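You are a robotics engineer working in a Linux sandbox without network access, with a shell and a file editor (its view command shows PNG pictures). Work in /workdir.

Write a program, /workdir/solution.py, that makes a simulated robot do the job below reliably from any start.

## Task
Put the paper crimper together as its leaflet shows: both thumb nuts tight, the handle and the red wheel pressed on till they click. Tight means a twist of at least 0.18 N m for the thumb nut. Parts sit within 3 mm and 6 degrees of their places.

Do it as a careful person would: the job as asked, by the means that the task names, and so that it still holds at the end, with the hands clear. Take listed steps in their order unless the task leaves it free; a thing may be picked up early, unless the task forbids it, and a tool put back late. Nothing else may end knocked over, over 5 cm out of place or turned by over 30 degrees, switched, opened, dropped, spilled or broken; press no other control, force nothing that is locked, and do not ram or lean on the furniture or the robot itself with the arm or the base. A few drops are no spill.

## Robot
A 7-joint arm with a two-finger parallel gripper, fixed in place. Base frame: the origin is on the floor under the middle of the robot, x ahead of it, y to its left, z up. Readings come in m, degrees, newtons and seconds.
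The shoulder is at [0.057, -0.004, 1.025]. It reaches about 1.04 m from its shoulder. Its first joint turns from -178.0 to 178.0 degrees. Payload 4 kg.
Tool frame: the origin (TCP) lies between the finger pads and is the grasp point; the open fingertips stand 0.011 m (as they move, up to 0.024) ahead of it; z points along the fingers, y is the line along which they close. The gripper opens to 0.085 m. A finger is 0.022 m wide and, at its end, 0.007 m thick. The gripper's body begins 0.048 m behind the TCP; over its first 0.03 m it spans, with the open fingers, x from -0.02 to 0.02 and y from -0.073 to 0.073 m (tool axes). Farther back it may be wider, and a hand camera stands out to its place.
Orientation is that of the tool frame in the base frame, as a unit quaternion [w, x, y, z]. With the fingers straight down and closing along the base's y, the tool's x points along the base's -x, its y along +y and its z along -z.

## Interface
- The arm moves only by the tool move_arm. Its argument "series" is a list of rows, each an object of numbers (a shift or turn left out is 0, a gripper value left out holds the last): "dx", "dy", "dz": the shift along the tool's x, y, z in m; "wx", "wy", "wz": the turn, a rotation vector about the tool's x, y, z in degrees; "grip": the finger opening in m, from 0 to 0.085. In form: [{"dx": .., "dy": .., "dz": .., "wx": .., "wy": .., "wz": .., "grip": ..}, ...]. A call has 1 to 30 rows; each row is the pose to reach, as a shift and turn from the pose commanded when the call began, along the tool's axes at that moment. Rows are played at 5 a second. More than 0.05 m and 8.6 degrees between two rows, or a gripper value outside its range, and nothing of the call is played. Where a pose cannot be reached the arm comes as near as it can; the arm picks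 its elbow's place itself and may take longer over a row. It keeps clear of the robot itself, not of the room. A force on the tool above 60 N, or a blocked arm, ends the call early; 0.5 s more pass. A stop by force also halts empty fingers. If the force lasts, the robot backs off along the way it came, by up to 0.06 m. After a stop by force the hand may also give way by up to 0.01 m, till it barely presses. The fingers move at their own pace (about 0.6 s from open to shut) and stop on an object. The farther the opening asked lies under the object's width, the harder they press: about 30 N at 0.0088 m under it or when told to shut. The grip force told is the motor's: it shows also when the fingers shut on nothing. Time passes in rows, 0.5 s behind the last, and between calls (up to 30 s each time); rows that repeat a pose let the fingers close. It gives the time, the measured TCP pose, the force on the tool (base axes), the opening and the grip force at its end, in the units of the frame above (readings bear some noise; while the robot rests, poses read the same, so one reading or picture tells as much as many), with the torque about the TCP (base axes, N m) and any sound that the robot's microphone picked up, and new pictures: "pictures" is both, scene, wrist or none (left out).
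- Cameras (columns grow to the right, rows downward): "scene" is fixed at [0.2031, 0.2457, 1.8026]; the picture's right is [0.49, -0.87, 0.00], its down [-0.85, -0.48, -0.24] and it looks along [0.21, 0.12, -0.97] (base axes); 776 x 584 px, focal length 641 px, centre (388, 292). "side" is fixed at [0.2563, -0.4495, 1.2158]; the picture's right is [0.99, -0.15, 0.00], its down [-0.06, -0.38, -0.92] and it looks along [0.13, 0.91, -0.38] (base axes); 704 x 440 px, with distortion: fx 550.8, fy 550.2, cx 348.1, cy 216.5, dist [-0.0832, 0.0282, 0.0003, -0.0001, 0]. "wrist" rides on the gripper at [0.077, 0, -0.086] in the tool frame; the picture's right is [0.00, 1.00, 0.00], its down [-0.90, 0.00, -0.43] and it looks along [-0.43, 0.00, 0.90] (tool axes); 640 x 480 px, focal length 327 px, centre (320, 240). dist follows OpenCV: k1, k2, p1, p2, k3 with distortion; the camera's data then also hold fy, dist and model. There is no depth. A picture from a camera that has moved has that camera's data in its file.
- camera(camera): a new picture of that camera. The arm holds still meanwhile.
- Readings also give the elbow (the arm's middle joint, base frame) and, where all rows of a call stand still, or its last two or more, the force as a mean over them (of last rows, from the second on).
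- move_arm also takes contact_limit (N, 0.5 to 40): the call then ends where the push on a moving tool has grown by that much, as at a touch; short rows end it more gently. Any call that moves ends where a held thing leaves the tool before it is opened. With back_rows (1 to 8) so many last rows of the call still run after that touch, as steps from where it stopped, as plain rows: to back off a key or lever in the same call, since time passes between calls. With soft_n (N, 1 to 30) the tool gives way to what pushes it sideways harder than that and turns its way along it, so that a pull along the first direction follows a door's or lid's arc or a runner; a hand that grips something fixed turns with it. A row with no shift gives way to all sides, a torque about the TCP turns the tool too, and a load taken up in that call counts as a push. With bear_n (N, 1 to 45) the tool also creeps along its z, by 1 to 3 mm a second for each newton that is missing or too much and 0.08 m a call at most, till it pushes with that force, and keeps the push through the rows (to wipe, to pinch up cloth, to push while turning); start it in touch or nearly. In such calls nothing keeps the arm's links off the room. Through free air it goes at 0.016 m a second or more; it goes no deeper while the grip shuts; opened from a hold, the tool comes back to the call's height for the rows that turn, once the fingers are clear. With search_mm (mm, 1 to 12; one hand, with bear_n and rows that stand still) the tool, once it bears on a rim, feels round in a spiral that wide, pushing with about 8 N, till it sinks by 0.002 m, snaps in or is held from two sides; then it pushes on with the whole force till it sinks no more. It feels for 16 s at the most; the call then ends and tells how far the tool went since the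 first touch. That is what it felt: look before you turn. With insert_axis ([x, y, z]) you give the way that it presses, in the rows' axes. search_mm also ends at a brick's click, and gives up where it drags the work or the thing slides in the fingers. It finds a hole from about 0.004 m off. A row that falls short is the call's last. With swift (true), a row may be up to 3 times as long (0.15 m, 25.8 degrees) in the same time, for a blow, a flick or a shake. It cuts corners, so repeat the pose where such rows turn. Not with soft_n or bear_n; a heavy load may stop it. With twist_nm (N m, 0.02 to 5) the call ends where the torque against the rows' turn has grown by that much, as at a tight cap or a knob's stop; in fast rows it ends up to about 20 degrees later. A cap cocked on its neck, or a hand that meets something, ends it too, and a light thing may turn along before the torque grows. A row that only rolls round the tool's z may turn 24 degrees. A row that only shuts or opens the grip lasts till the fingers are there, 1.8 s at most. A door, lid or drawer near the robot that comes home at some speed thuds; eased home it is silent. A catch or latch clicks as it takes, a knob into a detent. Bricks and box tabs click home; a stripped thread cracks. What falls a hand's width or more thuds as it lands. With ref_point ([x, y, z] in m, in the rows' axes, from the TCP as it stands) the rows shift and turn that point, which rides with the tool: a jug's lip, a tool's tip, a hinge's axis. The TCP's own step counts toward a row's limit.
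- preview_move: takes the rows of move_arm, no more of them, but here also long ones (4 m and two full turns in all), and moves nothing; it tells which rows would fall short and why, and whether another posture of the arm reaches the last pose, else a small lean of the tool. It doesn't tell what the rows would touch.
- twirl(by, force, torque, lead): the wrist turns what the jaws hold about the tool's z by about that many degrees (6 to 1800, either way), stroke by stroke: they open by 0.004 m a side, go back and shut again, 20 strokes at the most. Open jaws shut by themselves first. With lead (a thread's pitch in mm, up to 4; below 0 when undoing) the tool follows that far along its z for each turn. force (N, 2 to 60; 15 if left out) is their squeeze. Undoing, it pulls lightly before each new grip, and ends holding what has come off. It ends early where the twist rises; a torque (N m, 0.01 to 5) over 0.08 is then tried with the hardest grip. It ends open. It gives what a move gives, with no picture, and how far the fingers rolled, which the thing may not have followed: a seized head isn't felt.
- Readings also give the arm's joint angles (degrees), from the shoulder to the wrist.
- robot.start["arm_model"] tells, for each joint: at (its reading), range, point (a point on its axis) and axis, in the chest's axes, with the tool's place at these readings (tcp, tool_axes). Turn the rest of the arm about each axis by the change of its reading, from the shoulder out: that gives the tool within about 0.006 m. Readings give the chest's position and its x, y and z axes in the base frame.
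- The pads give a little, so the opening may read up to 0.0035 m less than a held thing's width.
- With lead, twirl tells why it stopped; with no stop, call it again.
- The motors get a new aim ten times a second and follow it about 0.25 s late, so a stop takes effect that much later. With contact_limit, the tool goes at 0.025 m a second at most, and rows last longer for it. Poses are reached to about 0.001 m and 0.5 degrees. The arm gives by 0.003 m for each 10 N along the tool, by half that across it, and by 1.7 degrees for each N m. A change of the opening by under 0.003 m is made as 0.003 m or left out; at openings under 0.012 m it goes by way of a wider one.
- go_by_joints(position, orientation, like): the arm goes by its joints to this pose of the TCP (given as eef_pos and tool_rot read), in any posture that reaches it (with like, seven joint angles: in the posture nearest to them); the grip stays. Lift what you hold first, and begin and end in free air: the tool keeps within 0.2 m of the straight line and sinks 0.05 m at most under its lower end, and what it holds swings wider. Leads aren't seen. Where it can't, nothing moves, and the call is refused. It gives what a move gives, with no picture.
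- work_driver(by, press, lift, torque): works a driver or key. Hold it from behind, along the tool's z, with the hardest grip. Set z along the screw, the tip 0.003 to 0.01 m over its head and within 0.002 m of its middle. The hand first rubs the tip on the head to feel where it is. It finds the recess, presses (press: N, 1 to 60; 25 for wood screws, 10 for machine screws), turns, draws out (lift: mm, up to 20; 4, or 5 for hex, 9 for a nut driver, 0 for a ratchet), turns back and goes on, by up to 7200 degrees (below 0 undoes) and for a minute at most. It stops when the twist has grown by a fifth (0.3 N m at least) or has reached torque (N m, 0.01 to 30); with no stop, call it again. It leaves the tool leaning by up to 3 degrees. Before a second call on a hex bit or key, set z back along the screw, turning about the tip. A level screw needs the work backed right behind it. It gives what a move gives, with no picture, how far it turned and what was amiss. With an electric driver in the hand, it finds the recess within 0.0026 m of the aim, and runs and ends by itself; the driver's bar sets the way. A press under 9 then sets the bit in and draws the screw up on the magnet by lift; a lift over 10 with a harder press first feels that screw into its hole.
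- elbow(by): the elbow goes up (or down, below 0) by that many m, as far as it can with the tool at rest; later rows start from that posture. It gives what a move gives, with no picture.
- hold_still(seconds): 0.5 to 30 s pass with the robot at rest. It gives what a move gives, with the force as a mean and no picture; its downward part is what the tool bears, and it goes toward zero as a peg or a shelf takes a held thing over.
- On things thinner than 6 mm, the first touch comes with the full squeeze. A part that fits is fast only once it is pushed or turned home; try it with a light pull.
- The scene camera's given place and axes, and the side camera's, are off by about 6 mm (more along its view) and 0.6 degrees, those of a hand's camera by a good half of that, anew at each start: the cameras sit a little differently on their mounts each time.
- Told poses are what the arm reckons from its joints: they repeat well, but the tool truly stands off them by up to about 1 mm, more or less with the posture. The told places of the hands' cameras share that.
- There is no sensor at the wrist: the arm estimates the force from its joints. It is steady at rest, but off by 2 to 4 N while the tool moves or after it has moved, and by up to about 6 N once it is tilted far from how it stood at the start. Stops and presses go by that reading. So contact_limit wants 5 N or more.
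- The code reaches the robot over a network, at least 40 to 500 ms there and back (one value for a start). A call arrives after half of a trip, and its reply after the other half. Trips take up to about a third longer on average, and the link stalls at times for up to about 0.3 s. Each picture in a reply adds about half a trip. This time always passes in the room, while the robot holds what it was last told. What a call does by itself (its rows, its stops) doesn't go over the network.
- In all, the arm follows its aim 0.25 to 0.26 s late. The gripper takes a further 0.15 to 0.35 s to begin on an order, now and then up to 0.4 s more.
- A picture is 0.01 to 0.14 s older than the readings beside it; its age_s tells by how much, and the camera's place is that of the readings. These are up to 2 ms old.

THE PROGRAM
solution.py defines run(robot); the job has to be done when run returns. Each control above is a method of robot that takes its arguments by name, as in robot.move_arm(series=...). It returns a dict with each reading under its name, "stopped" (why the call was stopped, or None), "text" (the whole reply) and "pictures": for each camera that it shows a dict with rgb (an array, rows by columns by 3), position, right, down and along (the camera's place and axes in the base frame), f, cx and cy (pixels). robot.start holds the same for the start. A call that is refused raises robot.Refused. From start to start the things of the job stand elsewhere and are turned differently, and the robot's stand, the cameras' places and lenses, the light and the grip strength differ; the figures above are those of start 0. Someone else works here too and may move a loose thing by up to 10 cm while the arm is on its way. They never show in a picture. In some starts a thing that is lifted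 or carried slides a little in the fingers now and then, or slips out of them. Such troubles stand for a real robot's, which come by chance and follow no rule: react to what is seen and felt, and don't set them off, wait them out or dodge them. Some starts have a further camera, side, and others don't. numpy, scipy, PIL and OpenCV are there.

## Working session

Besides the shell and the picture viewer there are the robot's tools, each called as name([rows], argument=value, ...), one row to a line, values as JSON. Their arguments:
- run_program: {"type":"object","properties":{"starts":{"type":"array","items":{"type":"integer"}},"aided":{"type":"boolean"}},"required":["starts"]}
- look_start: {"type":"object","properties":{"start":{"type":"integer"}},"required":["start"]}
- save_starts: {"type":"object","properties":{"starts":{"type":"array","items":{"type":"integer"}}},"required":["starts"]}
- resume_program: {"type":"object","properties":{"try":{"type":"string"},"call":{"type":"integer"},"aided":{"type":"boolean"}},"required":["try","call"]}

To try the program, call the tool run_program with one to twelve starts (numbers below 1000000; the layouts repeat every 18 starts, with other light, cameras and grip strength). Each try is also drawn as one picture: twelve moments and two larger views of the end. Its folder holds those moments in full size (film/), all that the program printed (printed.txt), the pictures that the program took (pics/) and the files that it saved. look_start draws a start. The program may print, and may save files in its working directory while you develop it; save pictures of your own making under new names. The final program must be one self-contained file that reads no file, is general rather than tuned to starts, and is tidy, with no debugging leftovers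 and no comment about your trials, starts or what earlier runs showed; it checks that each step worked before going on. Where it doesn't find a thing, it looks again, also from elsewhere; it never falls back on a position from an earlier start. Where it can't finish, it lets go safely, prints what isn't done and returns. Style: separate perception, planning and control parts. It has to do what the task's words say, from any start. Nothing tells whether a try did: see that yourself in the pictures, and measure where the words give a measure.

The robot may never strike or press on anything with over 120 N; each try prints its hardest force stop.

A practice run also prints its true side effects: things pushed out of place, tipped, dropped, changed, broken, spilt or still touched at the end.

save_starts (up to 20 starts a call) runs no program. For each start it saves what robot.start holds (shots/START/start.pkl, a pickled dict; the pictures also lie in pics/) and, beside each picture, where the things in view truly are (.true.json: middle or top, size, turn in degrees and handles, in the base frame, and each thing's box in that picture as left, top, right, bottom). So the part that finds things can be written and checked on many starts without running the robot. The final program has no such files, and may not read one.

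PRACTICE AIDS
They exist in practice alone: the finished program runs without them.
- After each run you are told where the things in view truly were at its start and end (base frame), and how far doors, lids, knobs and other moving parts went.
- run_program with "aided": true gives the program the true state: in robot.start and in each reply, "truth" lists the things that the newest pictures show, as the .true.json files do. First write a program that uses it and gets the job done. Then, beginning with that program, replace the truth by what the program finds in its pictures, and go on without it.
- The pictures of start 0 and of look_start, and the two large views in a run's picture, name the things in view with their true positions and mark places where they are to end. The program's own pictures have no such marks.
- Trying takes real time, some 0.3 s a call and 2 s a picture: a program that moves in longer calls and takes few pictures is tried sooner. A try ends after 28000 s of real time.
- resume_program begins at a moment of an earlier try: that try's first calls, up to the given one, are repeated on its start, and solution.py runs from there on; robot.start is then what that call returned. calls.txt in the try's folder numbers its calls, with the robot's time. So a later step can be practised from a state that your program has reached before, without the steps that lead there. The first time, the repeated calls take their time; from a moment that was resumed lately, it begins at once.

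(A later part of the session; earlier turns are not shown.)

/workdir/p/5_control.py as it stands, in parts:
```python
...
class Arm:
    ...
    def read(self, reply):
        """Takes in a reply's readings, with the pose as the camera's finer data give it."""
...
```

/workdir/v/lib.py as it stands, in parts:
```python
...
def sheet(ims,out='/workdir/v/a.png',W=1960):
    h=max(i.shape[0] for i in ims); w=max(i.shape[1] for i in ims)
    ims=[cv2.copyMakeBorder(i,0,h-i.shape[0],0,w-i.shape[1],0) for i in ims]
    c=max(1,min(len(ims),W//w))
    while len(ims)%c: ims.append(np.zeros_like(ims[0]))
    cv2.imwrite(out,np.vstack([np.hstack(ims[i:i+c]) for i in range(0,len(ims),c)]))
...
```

View /workdir/start0/pics/000_scene.png

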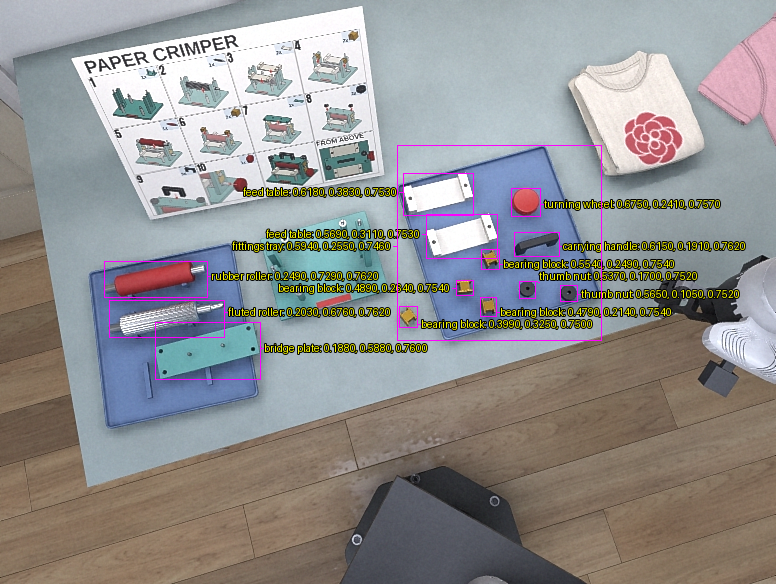

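```bash
cd /workdir && ls runs runs/007_start0 && cat runs/007_start0/printed.txt | cut -c1-220 | tail -120
```

```text
runs:
002_start9
003_start9
004_start5
006_start0
007_start0

runs/007_start0:
calls.txt
film
film.png
pics
printed.txt
solution.py
[161] ===== right thumb nut 473.7 [53.5, 48.4, -20.7, 53.6, 15.4, 81.8, 3.3]
[162] travel [  3.8  40.8 -12.3  88.2  10.   51.9  21.3] [11.51 39.89  0.   88.75  0.01 51.37 29.1 ] (0.0007574965945935203, 0.17494906433916294)
[162] hover thumb nut [563.61 106.1  752.32] 0.7864 0.0036 0.0384
[164] down 0.0004 [  -0.12   -0.4     0.92   -0.4     0.66 -156.26] 0.691
[166] load [ 0.06 -0.15  0.25] [0.54 0.31 0.06] 0.7875
[166] closed 0.0269 30.0 [ 2.7 -3.6  2.1]
[167] ===== right thumb nut held 488.6 [6.2, 43.1, -9.0, 89.5, 8.3, 48.2, 13.3]
[168] travel [ 43.   49.  -11.4  55.5   9.6  76.4  -7.2] [48.   48.39  0.   55.69  0.63 76.19 -2.32] (0.0003506480789805631, 0.24694483134914533)
[168] load [ 0.38 -0.06 -0.05] [ 0.57  0.75 -0.01] 0.8552
[168] align [410.11 495.97 741.2 ] -44.8247 0.7806 [ -0.96  -0.22 -15.54] 0.8762 [ 1.6 -0.5  0.4]
[169] load [ 0.53 -0.05 -0.25] [ 0.63  0.78 -0.1 ] 0.8613
[169] align [410.24 496.13 741.19] -44.9783 0.7885 [ 0.14  0.38 -0.33] 0.353 [ 0.7 -0.6  2.1]
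[170] load [ 0.49 -0.04 -0.19] [ 0.58  0.75 -0.2 ] 0.8519
[170] align [410.14 496.02 741.2 ] -44.9552 0.7996 [-0.69 -0.32  0.49] 0.3876 [-0.3  0.5  1.1]
[171] load [ 0.57 -0.04 -0.29] [ 0.71  0.81 -0.26] 0.8449
[171] align [410.2 495.9 741.2] -44.9722 0.6859 [ 0.14 -0.06 -0.44] 0.337 [1.1 1.4 0.9]
[173] entry -0.0001 [-2.5 -1.2 -1. ] None
[175] clock: 567.8
eef_pos: [0.4753, 0.4558, 0.8907]
tool_rot: [-0.006, -0.461, 0.887, -0.009]
contact_force: [0.7, 0.1, 0.3]
mean force: [0.94, 0.09, 0.45]
ft_torque: [0.0, 0.58, 0.12]
opening: 0.0403
grasp_force: 0.0
joint angles: [59.9, 51.5, 28.4, 58.4, -21.7, 75.7, -160.3]
elbow: [0.232, 0.2829, 1.2839]
chest position: [0.0002, -0.0001, 1.0248]
chest axes: [[1.0, 0.0, 0.0], [0.0, 1.0, 0.0], [0.0, 0.0, 1.0]]
fingers rolled: 890.0
strokes: 6
[177] clock: 628.1
eef_pos: [0.4754, 0.4556, 0.8885]
tool_rot: [-0.009, -0.46, 0.888, -0.003]
contact_force: [0.0, -0.2, 0.2]
mean force: [0.04, -0.19, 0.17]
ft_torque: [0.18, 0.23, -0.03]
opening: 0.0392
grasp_force: 0.2
joint angles: [59.4, 51.6, 28.3, 58.6, -22.6, 75.6, -159.8]
elbow: [0.2338, 0.2819, 1.2838]
chest position: [0.0002, -0.0001, 1.0248]
chest axes: [[1.0, 0.0, 0.0], [0.0, 1.0, 0.0], [0.0, 0.0, 1.0]]
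fingers rolled: 720.0
strokes: 5
[179] STOP twirl the twist at the wrist rose to the torque asked for
[179] clock: 693.2
eef_pos: [0.4752, 0.4553, 0.8877]
tool_rot: [0.008, 0.845, 0.535, -0.007]
contact_force: [-0.7, 1.2, -1.4]
mean force: [-0.89, 1.26, -1.33]
ft_torque: [-0.13, 0.09, -0.01]
opening: 0.0392
grasp_force: 0.1
joint angles: [42.2, 51.1, -13.3, 57.5, 11.3, 73.7, 10.5]
elbow: [0.3049, 0.2152, 1.2899]
chest position: [0.0002, -0.0001, 1.0248]
chest axes: [[1.0, 0.0, 0.0], [0.0, 1.0, 0.0], [0.0, 0.0, 1.0]]
fingers rolled: 579.0
strokes: 6
stopped: the twist at the wrist rose to the torque asked for
[182] ===== carrying handle 697.6 [42.4, 49.1, -13.6, 53.0, 11.0, 79.9, 11.4]
[183] travel [13.9 48.7 -9.5 70.5  8.1 61.6 21.3] [18.85 47.94  0.   71.14  0.07 60.94 26.28] (0.0007653304022522127, 0.25561245844350994)
[183] hover carrying handle [612.71 192.59 762.18] 0.8702 0.0045 0.7894
[185] down -0.0002 [ 0.23  1.16  1.58 -0.94  0.28  0.02] 0.9131
[187] load [ 0.52 -0.07  0.67] [-0.26 -0.22 -0.23] 0.8442
[187] closed 0.0701 29.7 [ 1.6  0.9 -0.3]
[188] ===== carrying handle held 712.1 [14.5, 50.5, -9.0, 72.3, 8.1, 58.0, 19.8]
[189] travel [ 50.4  46.8  -9.1  60.3   6.9  72.9 -13.8] [54.67 46.23  0.   60.51 -0.22 72.98 -9.8 ] (0.0016141193580632893, 0.277120551081365)
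[189] load [ 0.57 -0.13  0.62] [-0.24 -0.55 -0.28] 0.8715
[189] align [410.03 495.44 741.27] -45.166 0.8429 [ -0.77  -0.69 -13.77] 0.2752 [ 2.1 -0.1 -0.1]
[190] load [ 0.54 -0.17  0.66] [-0.38 -0.38 -0.35] 0.8567
[190] align [410.06 495.47 741.25] -45.1725 0.8473 [ 0.19 -0.33 -0.09] 0.4225 [ 1.  -0.8 -0.8]
[191] load [ 0.52 -0.18  0.68] [-0.42 -0.31 -0.38] 0.8629
[191] align [410.21 495.49 741.29] -45.2808 0.8222 [-0.47  0.47 -0.12] 0.2815 [-0.2  0.9 -0.6]
[192] load [ 0.55 -0.18  0.65] [-0.4  -0.38 -0.41] 0.8516
[192] align [410.41 495.68 741.24] -45.2263 0.852 [-0.12 -0.58 -0.25] 0.5566 [ 1.  -0.2  0. ]
[194] entry 0.0002 [ 0.3 -0.9 -1.6] None
[195] seat 0.0025 [-0.2 -3.9 12.3] None clock: 728.3
eef_pos: [0.4108, 0.4947, 0.8903]
tool_rot: [-0.005, 0.926, 0.379, 0.003]
contact_force: [-0.2, -3.9, 12.3]
ft_torque: [-0.08, 0.53, 0.22]
opening: 0.0701
grasp_force: 30.1
joint angles: [50.2, 47.9, -9.1, 62.9, 6.9, 69.1, -14.2]
elbow: [0.2639, 0.2359, 1.3081]
joints allow a turn about the tool's z of: [190.0, -210.0]
chest position: [-0.0, -0.0004, 1.0248]
chest axes: [[1.0, 0.0, 0.0002], [0.0, 1.0, 0.0003], [-0.0002, -0.0003, 1.0]]
[197] ===== red wheel 732.6 [50.2, 46.2, -9.2, 60.5, 6.6, 73.2, -14.0]
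[198] travel [  51.7   69.6   33.3   47.4   13.8   75.3 -103.3] [  40.87   67.28    0.     46.9    44.09   81.79 -116.18] (0.0017356381701217644, 0.31771031563902313)
[198] hover turning wheel [672.94 244.67 756.87] 0.9974 0.0055 0.0124
[200] down -0.0 [ 0.11  0.1   1.08  0.12 -0.07  0.2 ] 0.9238
[202] load [ 0.35 -0.09  0.53] [ 0.3  -3.58  0.3 ] 0.7537
[202] closed 0.0477 30.1 [ 1.1 -0.4  0.4]
[203] ===== red wheel held 747.5 [52.2, 71.9, 33.2, 47.8, 13.4, 73.4, -105.0]
[204] travel [ 18.1  66.7  -9.1  56.1 -30.6  76.9 -55.7] [ 22.06  66.2    0.    56.47 -38.29  79.3  -51.97] (0.002216748827752138, 0.354243033107809)
[204] load [ 0.25 -0.03  0.26] [ 0.74 -5.06  0.86] 0.713
[204] align [411.69 493.75 741.48] -45.2177 0.5944 [-10.45   8.41  -1.5 ] 1.9608 [ 0.8 -0.3 -0.8]
[205] load [ 0.27 -0.06  0.3 ] [ 1.05 -5.13  1.11] 0.7205
[205] align [412.65 493.57 741.87] -45.6484 0.7191 [ 0.82 -1.25 -0.05] 0.2124 [2.  0.7 0.4]
[206] load [ 0.23 -0.05  0.33] [ 1.25 -5.01  1.3 ] 0.6863
[206] align [412.63 493.5  742.05] -45.5999 0.7553 [0.11 0.22 0.86] 0.3414 [-0.1  0.1  0.5]
[207] load [ 0.28 -0.05  0.23] [ 1.46 -4.96  1.24] 0.738
[207] align [412.61 493.54 742.01] -45.6317 0.7147 [-0.22  0.23 -0.62] 0.4836 [ 0.8 -0.2 -0.1]
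[209] entry -0.0006 [ 0.1  1.3 -0.3] None
[210] seat -0.0024 [ 3.2 -2.4 -2.2] None clock: 765.3
eef_pos: [0.4888, 0.4155, 0.7945]
tool_rot: [-0.126, 0.871, -0.352, -0.317]
contact_force: [3.2, -2.4, -2.2]
ft_torque: [0.14, 0.18, -0.09]
opening: 0.0477
grasp_force: 29.9
joint angles: [21.9, 64.4, -9.2, 60.5, -30.5, 72.8, -57.1]
elbow: [0.4139, 0.1359, 1.207]
joints allow a turn about the tool's z of: [130.0, -270.0]
chest position: [0.0003, -0.0002, 1.0248]
chest axes: [[1.0, 0.0, -0.0001], [0.0, 1.0, 0.0001], [0.0001, -0.0001, 1.0]]
[212] end; cpu 53.4238
```

```bash
cd /workdir && grep -E '^\[' runs/007_start0/printed.txt | cut -c1-200 | sed -n '1,200p' | grep -vE 'travel|clock' | awk 'NR<=16 || /=====|down|entry|seat|closed|nut/' | head -120; grep -n -B2 -A22 'left thumb nut held' runs/007_start0/printed.txt | cut -c1-200 | head -40
```

```text
[3] frame [409.44 495.46 742.5 ] -45.0314 mount [-3.83 -0.24  3.8   1.34 -4.63 -4.44]
[5] frame [409.51 495.5  808.  ] -45 1.0
[5] fittings tray [593.1  253.07 746.44] 135 0.73
[5] roller tray [185.7  661.05 746.06] 130 0.6
[5] feed table [618.34 383.76 753.53] 133 0.97
[5] feed table [568.28 310.89 753.44] 135 0.86
[5] bearing block [488.56 263.99 754.02] 34 0.94
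[5] bearing block [477.78 213.47 753.98] 128 0.89
[5] bearing block [554.06 248.65 753.93] 141 0.88
[5] bearing block [397.8  324.61 750.03] 156 0.58
[5] thumb nut [537.04 168.19 751.97] 2 0.97
[5] thumb nut [565.05 102.81 751.95] 11 0.92
[5] carrying handle [615.7  189.32 761.78] 135 0.97
[5] turning wheel [676.19 240.26 756.8 ] 13 1.0
[5] fluted roller [202.28 677.68 761.66] 130 0.61
[5] rubber roller [250.76 731.12 762.1 ] 131 0.75
[5] ===== fluted roller 37.5 [67.6, 55.2, -53.5, 45.2, 41.2, 93.1, 107.7]
[11] down -0.0002 [-0.62 -0.82  0.8  -0.34 -0.11 -6.5 ] 0.4345
[13] closed 0.0352 29.5 [ 1.2 -0.9 -1.6]
[14] ===== fluted roller held 64.1 [70.3, 70.9, -36.4, 33.5, 34.6, 81.6, 41.6]
[20] entry 0.0004 [-0.3 -1.7 -3.1] None
[21] seat 0.0011 [-2.9 -2.6 -0.6] None 
[23] ===== back feed table 92.2 [53.8, 37.6, -2.0, 83.9, 3.3, 43.6, -102.2]
[26] down -0.0004 [ 0.06  0.34  0.36 -0.14  1.13 -0.35] 0.9899
[28] closed 0.0141 30.2 [ 0.8 -1.2 -0.2]
[29] ===== back feed table held 107.9 [25.1, 53.2, -23.5, 70.0, 21.8, 61.4, -5.4]
[32] entry 0.0003 [ 1.9 -0.6 -0.9] None
[33] seat 0.0001 [-0.8  0.9  0.8] None 
[35] ===== front feed table 121.7 [51.4, 61.5, -23.1, 40.4, 20.6, 81.1, -21.3]
[38] down -0.0001 [ 0.24 -0.11  0.62  1.74  0.92 -1.02] 0.9595
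[40] closed 0.0141 29.9 [ 2.6  1.2 -1.2]
[41] ===== front feed table held 136.2 [16.3, 54.3, -24.5, 69.8, 22.3, 45.4, -0.2]
[47] entry 0.0004 [ 1.3  1.6 -1. ] None
[48] seat 0.0007 [1.3 1.  2.1] None 
[50] ===== lower left bearing block 156.2 [36.3, 34.4, -22.0, 99.6, 25.0, 34.5, -27.4]
[53] down -0.0006 [-0.26 -0.56  0.12 -1.44  0.05 -1.04] 0.7967
[55] closed 0.02 29.8 [ 0.4 -0.2 -2.1]
[56] ===== lower left bearing block held 172.8 [12.4, 39.9, -22.6, 99.4, 21.0, 44.6, -7.1]
[62] entry 0.0026 [-2.4 -3.3  1.6] None
[63] seat -0.0032 [0.  0.8 0.2] None 
[65] ===== lower right bearing block 195.9 [51.9, 50.8, -24.3, 55.8, 20.1, 76.3, -28.3]
[68] down 0.0001 [-0.04  0.03  0.41 -0.89  0.1  -3.23] 0.8367
[69] closed 0.0203 29.8 [ 0.5 -0.6  1.6]
[70] ===== lower right bearing block held 211.5 [12.8, 49.1, -25.5, 80.4, 23.4, 55.7, 7.8]
[76] entry 0.0003 [ 2.1 -0.8 -0.6] None
[77] seat -0.0013 [2.1 2.9 1. ] None 
[79] ===== rubber roller 234.3 [36.8, 46.3, -24.0, 64.8, 19.2, 71.0, -15.7]
[82] down 0.0002 [ 0.15 -0.34  1.09  2.54  1.69  1.25] 0.7685
[84] closed 0.0355 29.5 [ 1.  -0.9 -1.6]
[85] ===== rubber roller held 249.4 [70.2, 68.4, -33.1, 40.0, 43.7, 67.7, 36.1]
[91] entry -0.0007 [-0.7  1.1 -2.8] None
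[92] seat 0.0027 [ 0.  -3.4  4.3] None 
[94] ===== upper left bearing block 271.9 [38.3, 53.9, -41.0, 59.5, 33.2, 77.6, 61.3]
[97] down -0.0005 [-0.29 -0.03  0.46  0.68 -0.18  4.2 ] 0.7704
[99] closed 0.02 30.2 [ 0.9 -0.3 -0.8]
[100] ===== upper left bearing block held 289.9 [34.5, 40.7, 4.4, 92.7, -3.7, 46.5, -83.5]
[106] entry -0.0002 [ 0.5  0.2 -1.5] None
[107] seat -0.0006 [-1.   2.3 -0.6] None 
[109] ===== upper right bearing block 311.1 [53.9, 52.4, -19.5, 50.7, 15.2, 81.0, -23.9]
[112] down 0.0003 [  0.21   0.01   0.25  -0.75  -0.41 -39.02] 0.8092
[113] closed 0.0203 29.7 [ 1.  -0.3 -0.6]
[114] ===== upper right bearing block held 327.1 [54.5, 38.5, 16.5, 100.1, -14.8, 43.5, -143.5]
[120] entry 0.0 [-0.3  1.6  0.3] None
[121] seat -0.0012 [ 2.   1.9 -0.1] None 
[123] ===== bridge plate 349.9 [38.3, 46.2, -20.9, 64.0, 16.7, 71.6, -13.1]
[126] down 0.0001 [-0.24 -0.02  0.63 -1.05 -1.94 -0.55] 0.9355
[127] closed 0.0541 30.2 [0.4 2.3 1.6]
[128] ===== bridge plate held 363.4 [60.6, 58.3, -38.3, 67.9, 35.9, 65.1, 33.7]
[134] entry -0.0005 [-0.1 -0.8 -1.9] None
[135] seat 0.0021 [-2.  -1.9  4.2] None 
[137] ===== left thumb nut 383.9 [37.5, 52.6, -42.1, 59.0, 32.9, 78.8, 61.7]
[138] hover thumb nut [536.32 170.25 752.54] 0.7187 0.0023 0.0455
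[140] down -0.0002 [  -0.17    0.06    0.87   -0.11    0.23 -322.35] 0.6965
[142] closed 0.0259 29.9 [ 1.3  0.8 -0.3]
[143] ===== left thumb nut held 399.9 [14.4, 41.9, -8.1, 91.8, 7.4, 46.7, -27.2]
191-[142] load [ 1.42 -0.06 -1.19] [-0.1   1.55 -0.  ] 0.7627
192-[142] closed 0.0259 29.9 [ 1.3  0.8 -0.3]
193:[143] ===== left thumb nut held 399.9 [14.4, 41.9, -8.1, 91.8, 7.4, 46.7, -27.2]
194-[144] travel [ 52.   50.1 -23.7  57.1  18.3  78.1 -11.9] [61.86 47.45  0.   57.98 -0.15 76.12 -1.72] (0.0031562691432082033, 0.6151459408802136)
195-[144] load [ 1.25 -0.08 -0.99] [-0.25  1.27  0.  ] 0.8733
196-[144] align [410.69 495.   741.02] -44.6938 0.7543 [  2.08   0.35 -12.15] 0.9437 [ 0.8 -0.3 -1.3]
197-[145] load [ 1.39 -0.06 -1.14] [-0.25  1.34 -0.  ] 0.8866
198-[145] align [410.8  495.36 741.14] -44.4155 0.7316 [-0.61 -0.26 -0.48] 0.4228 [ 1.1 -1.   0.5]
199-[146] load [ 1.36 -0.07 -1.11] [-0.21  1.42 -0.  ] 0.8769
200-[146] align [410.7  495.5  741.19] -44.355 0.6902 [-0.35  0.26 -0.02] 0.5344 [ 1.  -0.8 -1.2]
201-[147] load [ 1.34 -0.07 -1.08] [-0.24  1.35  0.01] 0.8787
202-[147] align [410.85 495.77 741.2 ] -44.2399 0.708 [-0.12  0.31  0.05] 0.232 [ 1.2 -0.8 -1.5]
203-[148] entry 0.0069 [2.1 0.6 1.2] stopped in row 7: the force on the tool changed by as much as was asked; the commanded pose now lies on the row's line, as far along as the tool got
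204-[150] STOP twirl the grip shut on nothing
205-[150] clock: 457.0
206-eef_pos: [0.3461, 0.5355, 0.9008]
207-tool_rot: [0.006, 0.801, 0.599, -0.012]
208-contact_force: [0.4, 0.3, 1.2]
209-mean force: [0.31, 0.25, 3.0]
210-ft_torque: [0.0, 0.13, -0.09]
211-opening: 0.0
212-grasp_force: 24.3
213-joint angles: [53.1, 50.3, -20.5, 58.3, 16.1, 75.4, 2.5]
214-elbow: [0.258, 0.254, 1.2952]
215-chest position: [0.0002, -0.0001, 1.0248]
```

```bash
cd /workdir && sed -n '1,40p' runs/007_start0/calls.txt | cut -c1-260; grep -E '^\[' runs/007_start0/printed.txt | cut -c1-200 | grep -E 'load|=====.*held' | awk '/=====/{n=0; print; next} {n++; if(n<=2)print}' | head -60; ls runs/004_start5 | head -50 | tr '\n' ' '
```

```text
1 10.2 s move_arm
2 15.5 s move_arm
3 19.8 s move_arm
4 22.9 s move_arm
5 37.5 s move_arm
6 44.5 s move_arm
7 47.7 s move_arm
8 50.8 s move_arm
9 54.2 s move_arm
10 56.5 s move_arm
11 58.6 s move_arm
12 60.0 s move_arm
13 61.8 s move_arm
14 64.1 s move_arm
15 70.3 s move_arm
16 72.6 s move_arm
17 74.7 s move_arm
18 76.7 s move_arm
19 78.8 s move_arm
20 81.6 s move_arm
21 87.3 s move_arm
22 89.7 s move_arm
23 92.2 s move_arm
24 97.4 s move_arm
25 100.4 s move_arm
26 102.3 s move_arm
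27 103.7 s move_arm
28 105.6 s move_arm
29 107.9 s move_arm
30 111.3 s move_arm
31 113.5 s move_arm
32 116.2 s move_arm
33 117.7 s move_arm
34 119.7 s move_arm
35 121.7 s move_arm
36 125.7 s move_arm
37 128.8 s move_arm
38 130.8 s move_arm
39 132.2 s move_arm
40 133.9 s move_arm
[13] load [ 0.57 -0.1  -1.38] [ 0.28  1.53 -0.16] 0.5549
[14] ===== fluted roller held 64.1 [70.3, 70.9, -36.4, 33.5, 34.6, 81.6, 41.6]
[15] load [ 0.87  0.24 -1.35] [ 0.1   1.64 -0.43] 0.6458
[16] load [ 0.99  0.46 -0.92] [-0.11  1.16 -0.54] 0.6396
[29] ===== back feed table held 107.9 [25.1, 53.2, -23.5, 70.0, 21.8, 61.4, -5.4]
[30] load [ 0.47 -0.01 -0.13] [ 0.38  0.18 -0.11] 0.9089
[31] load [ 0.46  0.02 -0.09] [ 0.38  0.27 -0.11] 0.919
[41] ===== front feed table held 136.2 [16.3, 54.3, -24.5, 69.8, 22.3, 45.4, -0.2]
[42] load [ 0.86  0.01 -0.33] [-0.32 -0.29 -0.32] 0.9209
[43] load [ 0.96  0.05 -0.57] [-0.47 -0.35 -0.34] 0.9158
[56] ===== lower left bearing block held 172.8 [12.4, 39.9, -22.6, 99.4, 21.0, 44.6, -7.1]
[57] load [ 0.81 -0.15 -1.06] [ 0.58 -1.03 -0.45] 0.8658
[58] load [ 0.72 -0.12 -0.86] [ 0.29 -1.12 -0.72] 0.8764
[70] ===== lower right bearing block held 211.5 [12.8, 49.1, -25.5, 80.4, 23.4, 55.7, 7.8]
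[71] load [ 1.12 -0.02 -1.71] [-0.12 -1.35 -0.54] 0.8662
[72] load [ 1.11 -0.04 -1.71] [ 0.15 -1.42 -0.46] 0.8383
[85] ===== rubber roller held 249.4 [70.2, 68.4, -33.1, 40.0, 43.7, 67.7, 36.1]
[86] load [ 0.7  -0.02 -0.9 ] [-0.05  0.36 -0.25] 0.8211
[87] load [ 0.66 -0.01 -0.86] [-0.14  0.34 -0.27] 0.7949
[100] ===== upper left bearing block held 289.9 [34.5, 40.7, 4.4, 92.7, -3.7, 46.5, -83.5]
[101] load [ 0.71 -0.15 -0.57] [ 0.49  2.05 -0.63] 0.851
[102] load [ 1.05  0.04 -1.  ] [-0.27  2.19 -0.02] 0.7596
[114] ===== upper right bearing block held 327.1 [54.5, 38.5, 16.5, 100.1, -14.8, 43.5, -143.5]
[115] load [ 1.23 -0.04 -1.11] [ 0.32 -0.67  0.61] 0.8189
[116] load [ 1.38 -0.08 -1.37] [ 0.56 -0.84  0.4 ] 0.8456
[128] ===== bridge plate held 363.4 [60.6, 58.3, -38.3, 67.9, 35.9, 65.1, 33.7]
[129] load [ 0.19 -0.04  1.05] [ 0.13 -0.1  -0.21] 0.9004
[130] load [ 0.23 -0.04  1.06] [ 0.12 -0.11 -0.21] 0.9135
[143] ===== left thumb nut held 399.9 [14.4, 41.9, -8.1, 91.8, 7.4, 46.7, -27.2]
[144] load [ 1.25 -0.08 -0.99] [-0.25  1.27  0.  ] 0.8733
[145] load [ 1.39 -0.06 -1.14] [-0.25  1.34 -0.  ] 0.8866
[167] ===== right thumb nut held 488.6 [6.2, 43.1, -9.0, 89.5, 8.3, 48.2, 13.3]
[168] load [ 0.38 -0.06 -0.05] [ 0.57  0.75 -0.01] 0.8552
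[169] load [ 0.53 -0.05 -0.25] [ 0.63  0.78 -0.1 ] 0.8613
[188] ===== carrying handle held 712.1 [14.5, 50.5, -9.0, 72.3, 8.1, 58.0, 19.8]
[189] load [ 0.57 -0.13  0.62] [-0.24 -0.55 -0.28] 0.8715
[190] load [ 0.54 -0.17  0.66] [-0.38 -0.38 -0.35] 0.8567
[203] ===== red wheel held 747.5 [52.2, 71.9, 33.2, 47.8, 13.4, 73.4, -105.0]
[204] load [ 0.25 -0.03  0.26] [ 0.74 -5.06  0.86] 0.713
[205] load [ 0.27 -0.06  0.3 ] [ 1.05 -5.13  1.11] 0.7205
calls.txt film film.png half.pkl pics printed.txt shut.pkl solution.py v00.pkl v01.pkl v02.pkl v03.pkl v04.pkl v05.pkl v06.pkl v07.pkl v08.pkl v09.pkl v10.pkl v11.pkl v12.pkl v13.pkl v14.pkl v15.pkl v16.pkl v17.pkl v18.pkl v19.pkl v20.pkl v21.pkl v22.pkl v23.pkl v24.pkl v25.pkl v26.pkl v27.pkl v28.pkl v29.pkl v30.pkl v31.pkl v32.pkl v33.pkl v34.pkl 
```

```bash
cd /workdir && ls runs/007_start0/pics | sed -n '262,290p' | tr '\n' ' '; cat > v/t9.py <<'E'
exec(open('/workdir/v/lib.py').read())
ims=[]
for i in (134,135,137,141):
    f=glob.glob('runs/007_start0/pics/%03d_wrist.png'%i)[0]
    ims.append(cv2.resize(cv2.imread(f),None,fx=1.2,fy=1.2))
sheet(ims,W=1600)
E
python3 v/t9.py
```

```text
232_wrist.png 233_wrist.json 233_wrist.png 234_wrist.json 234_wrist.png 236_wrist.json 236_wrist.png 239_wrist.json 239_wrist.png 240_wrist.json 240_wrist.png 242_wrist.json 242_wrist.png 244_wrist.json 244_wrist.png 246_wrist.json 246_wrist.png 247_wrist.json 247_wrist.png 248_wrist.json 248_wrist.png 249_wrist.json 249_wrist.png 250_wrist.json 250_wrist.png 252_wrist.json 252_wrist.png 254_wrist.json 254_wrist.png Traceback (most recent call last):
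  File "/workdir/v/t9.py", line 4, in <module>
    f=glob.glob('runs/007_start0/pics/%03d_wrist.png'%i)[0]
      ~~~~~~~~~~~~~~~~~~~~~~~~~~~~~~~~~~~~~~~~~~~~~~~~~~^^^
IndexError: list index out of range
```

View /workdir/v/a.png

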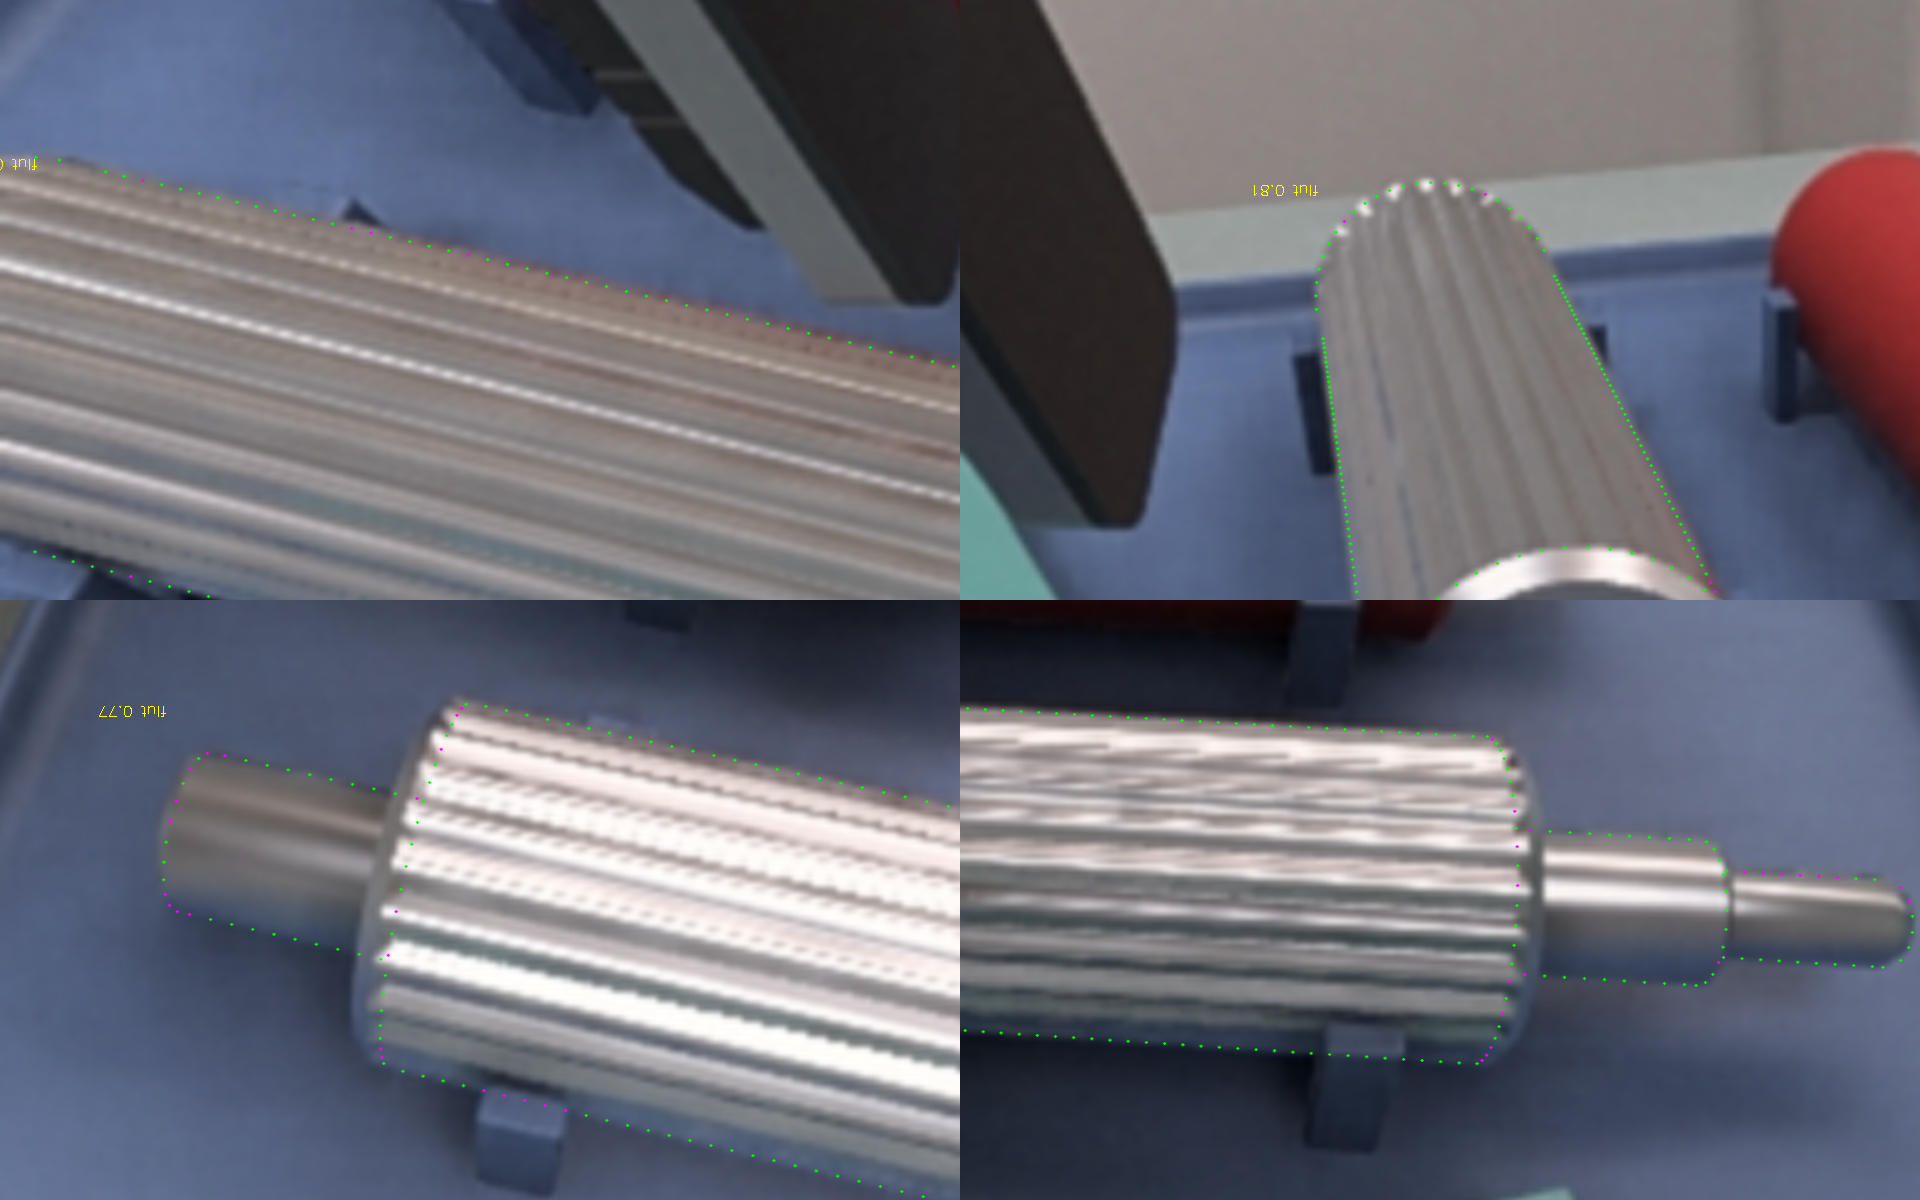

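```bash
cd /workdir && cat > v/t9.py <<'E'
exec(open('/workdir/v/lib.py').read())
F=sorted(glob.glob('runs/007_start0/pics/*_wrist.png'))
ims=[cv2.imread(F[i]) for i in (134,135,137,141)]
sheet(ims,W=1300)
E
python3 v/t9.py
```

```text
(no output)
```

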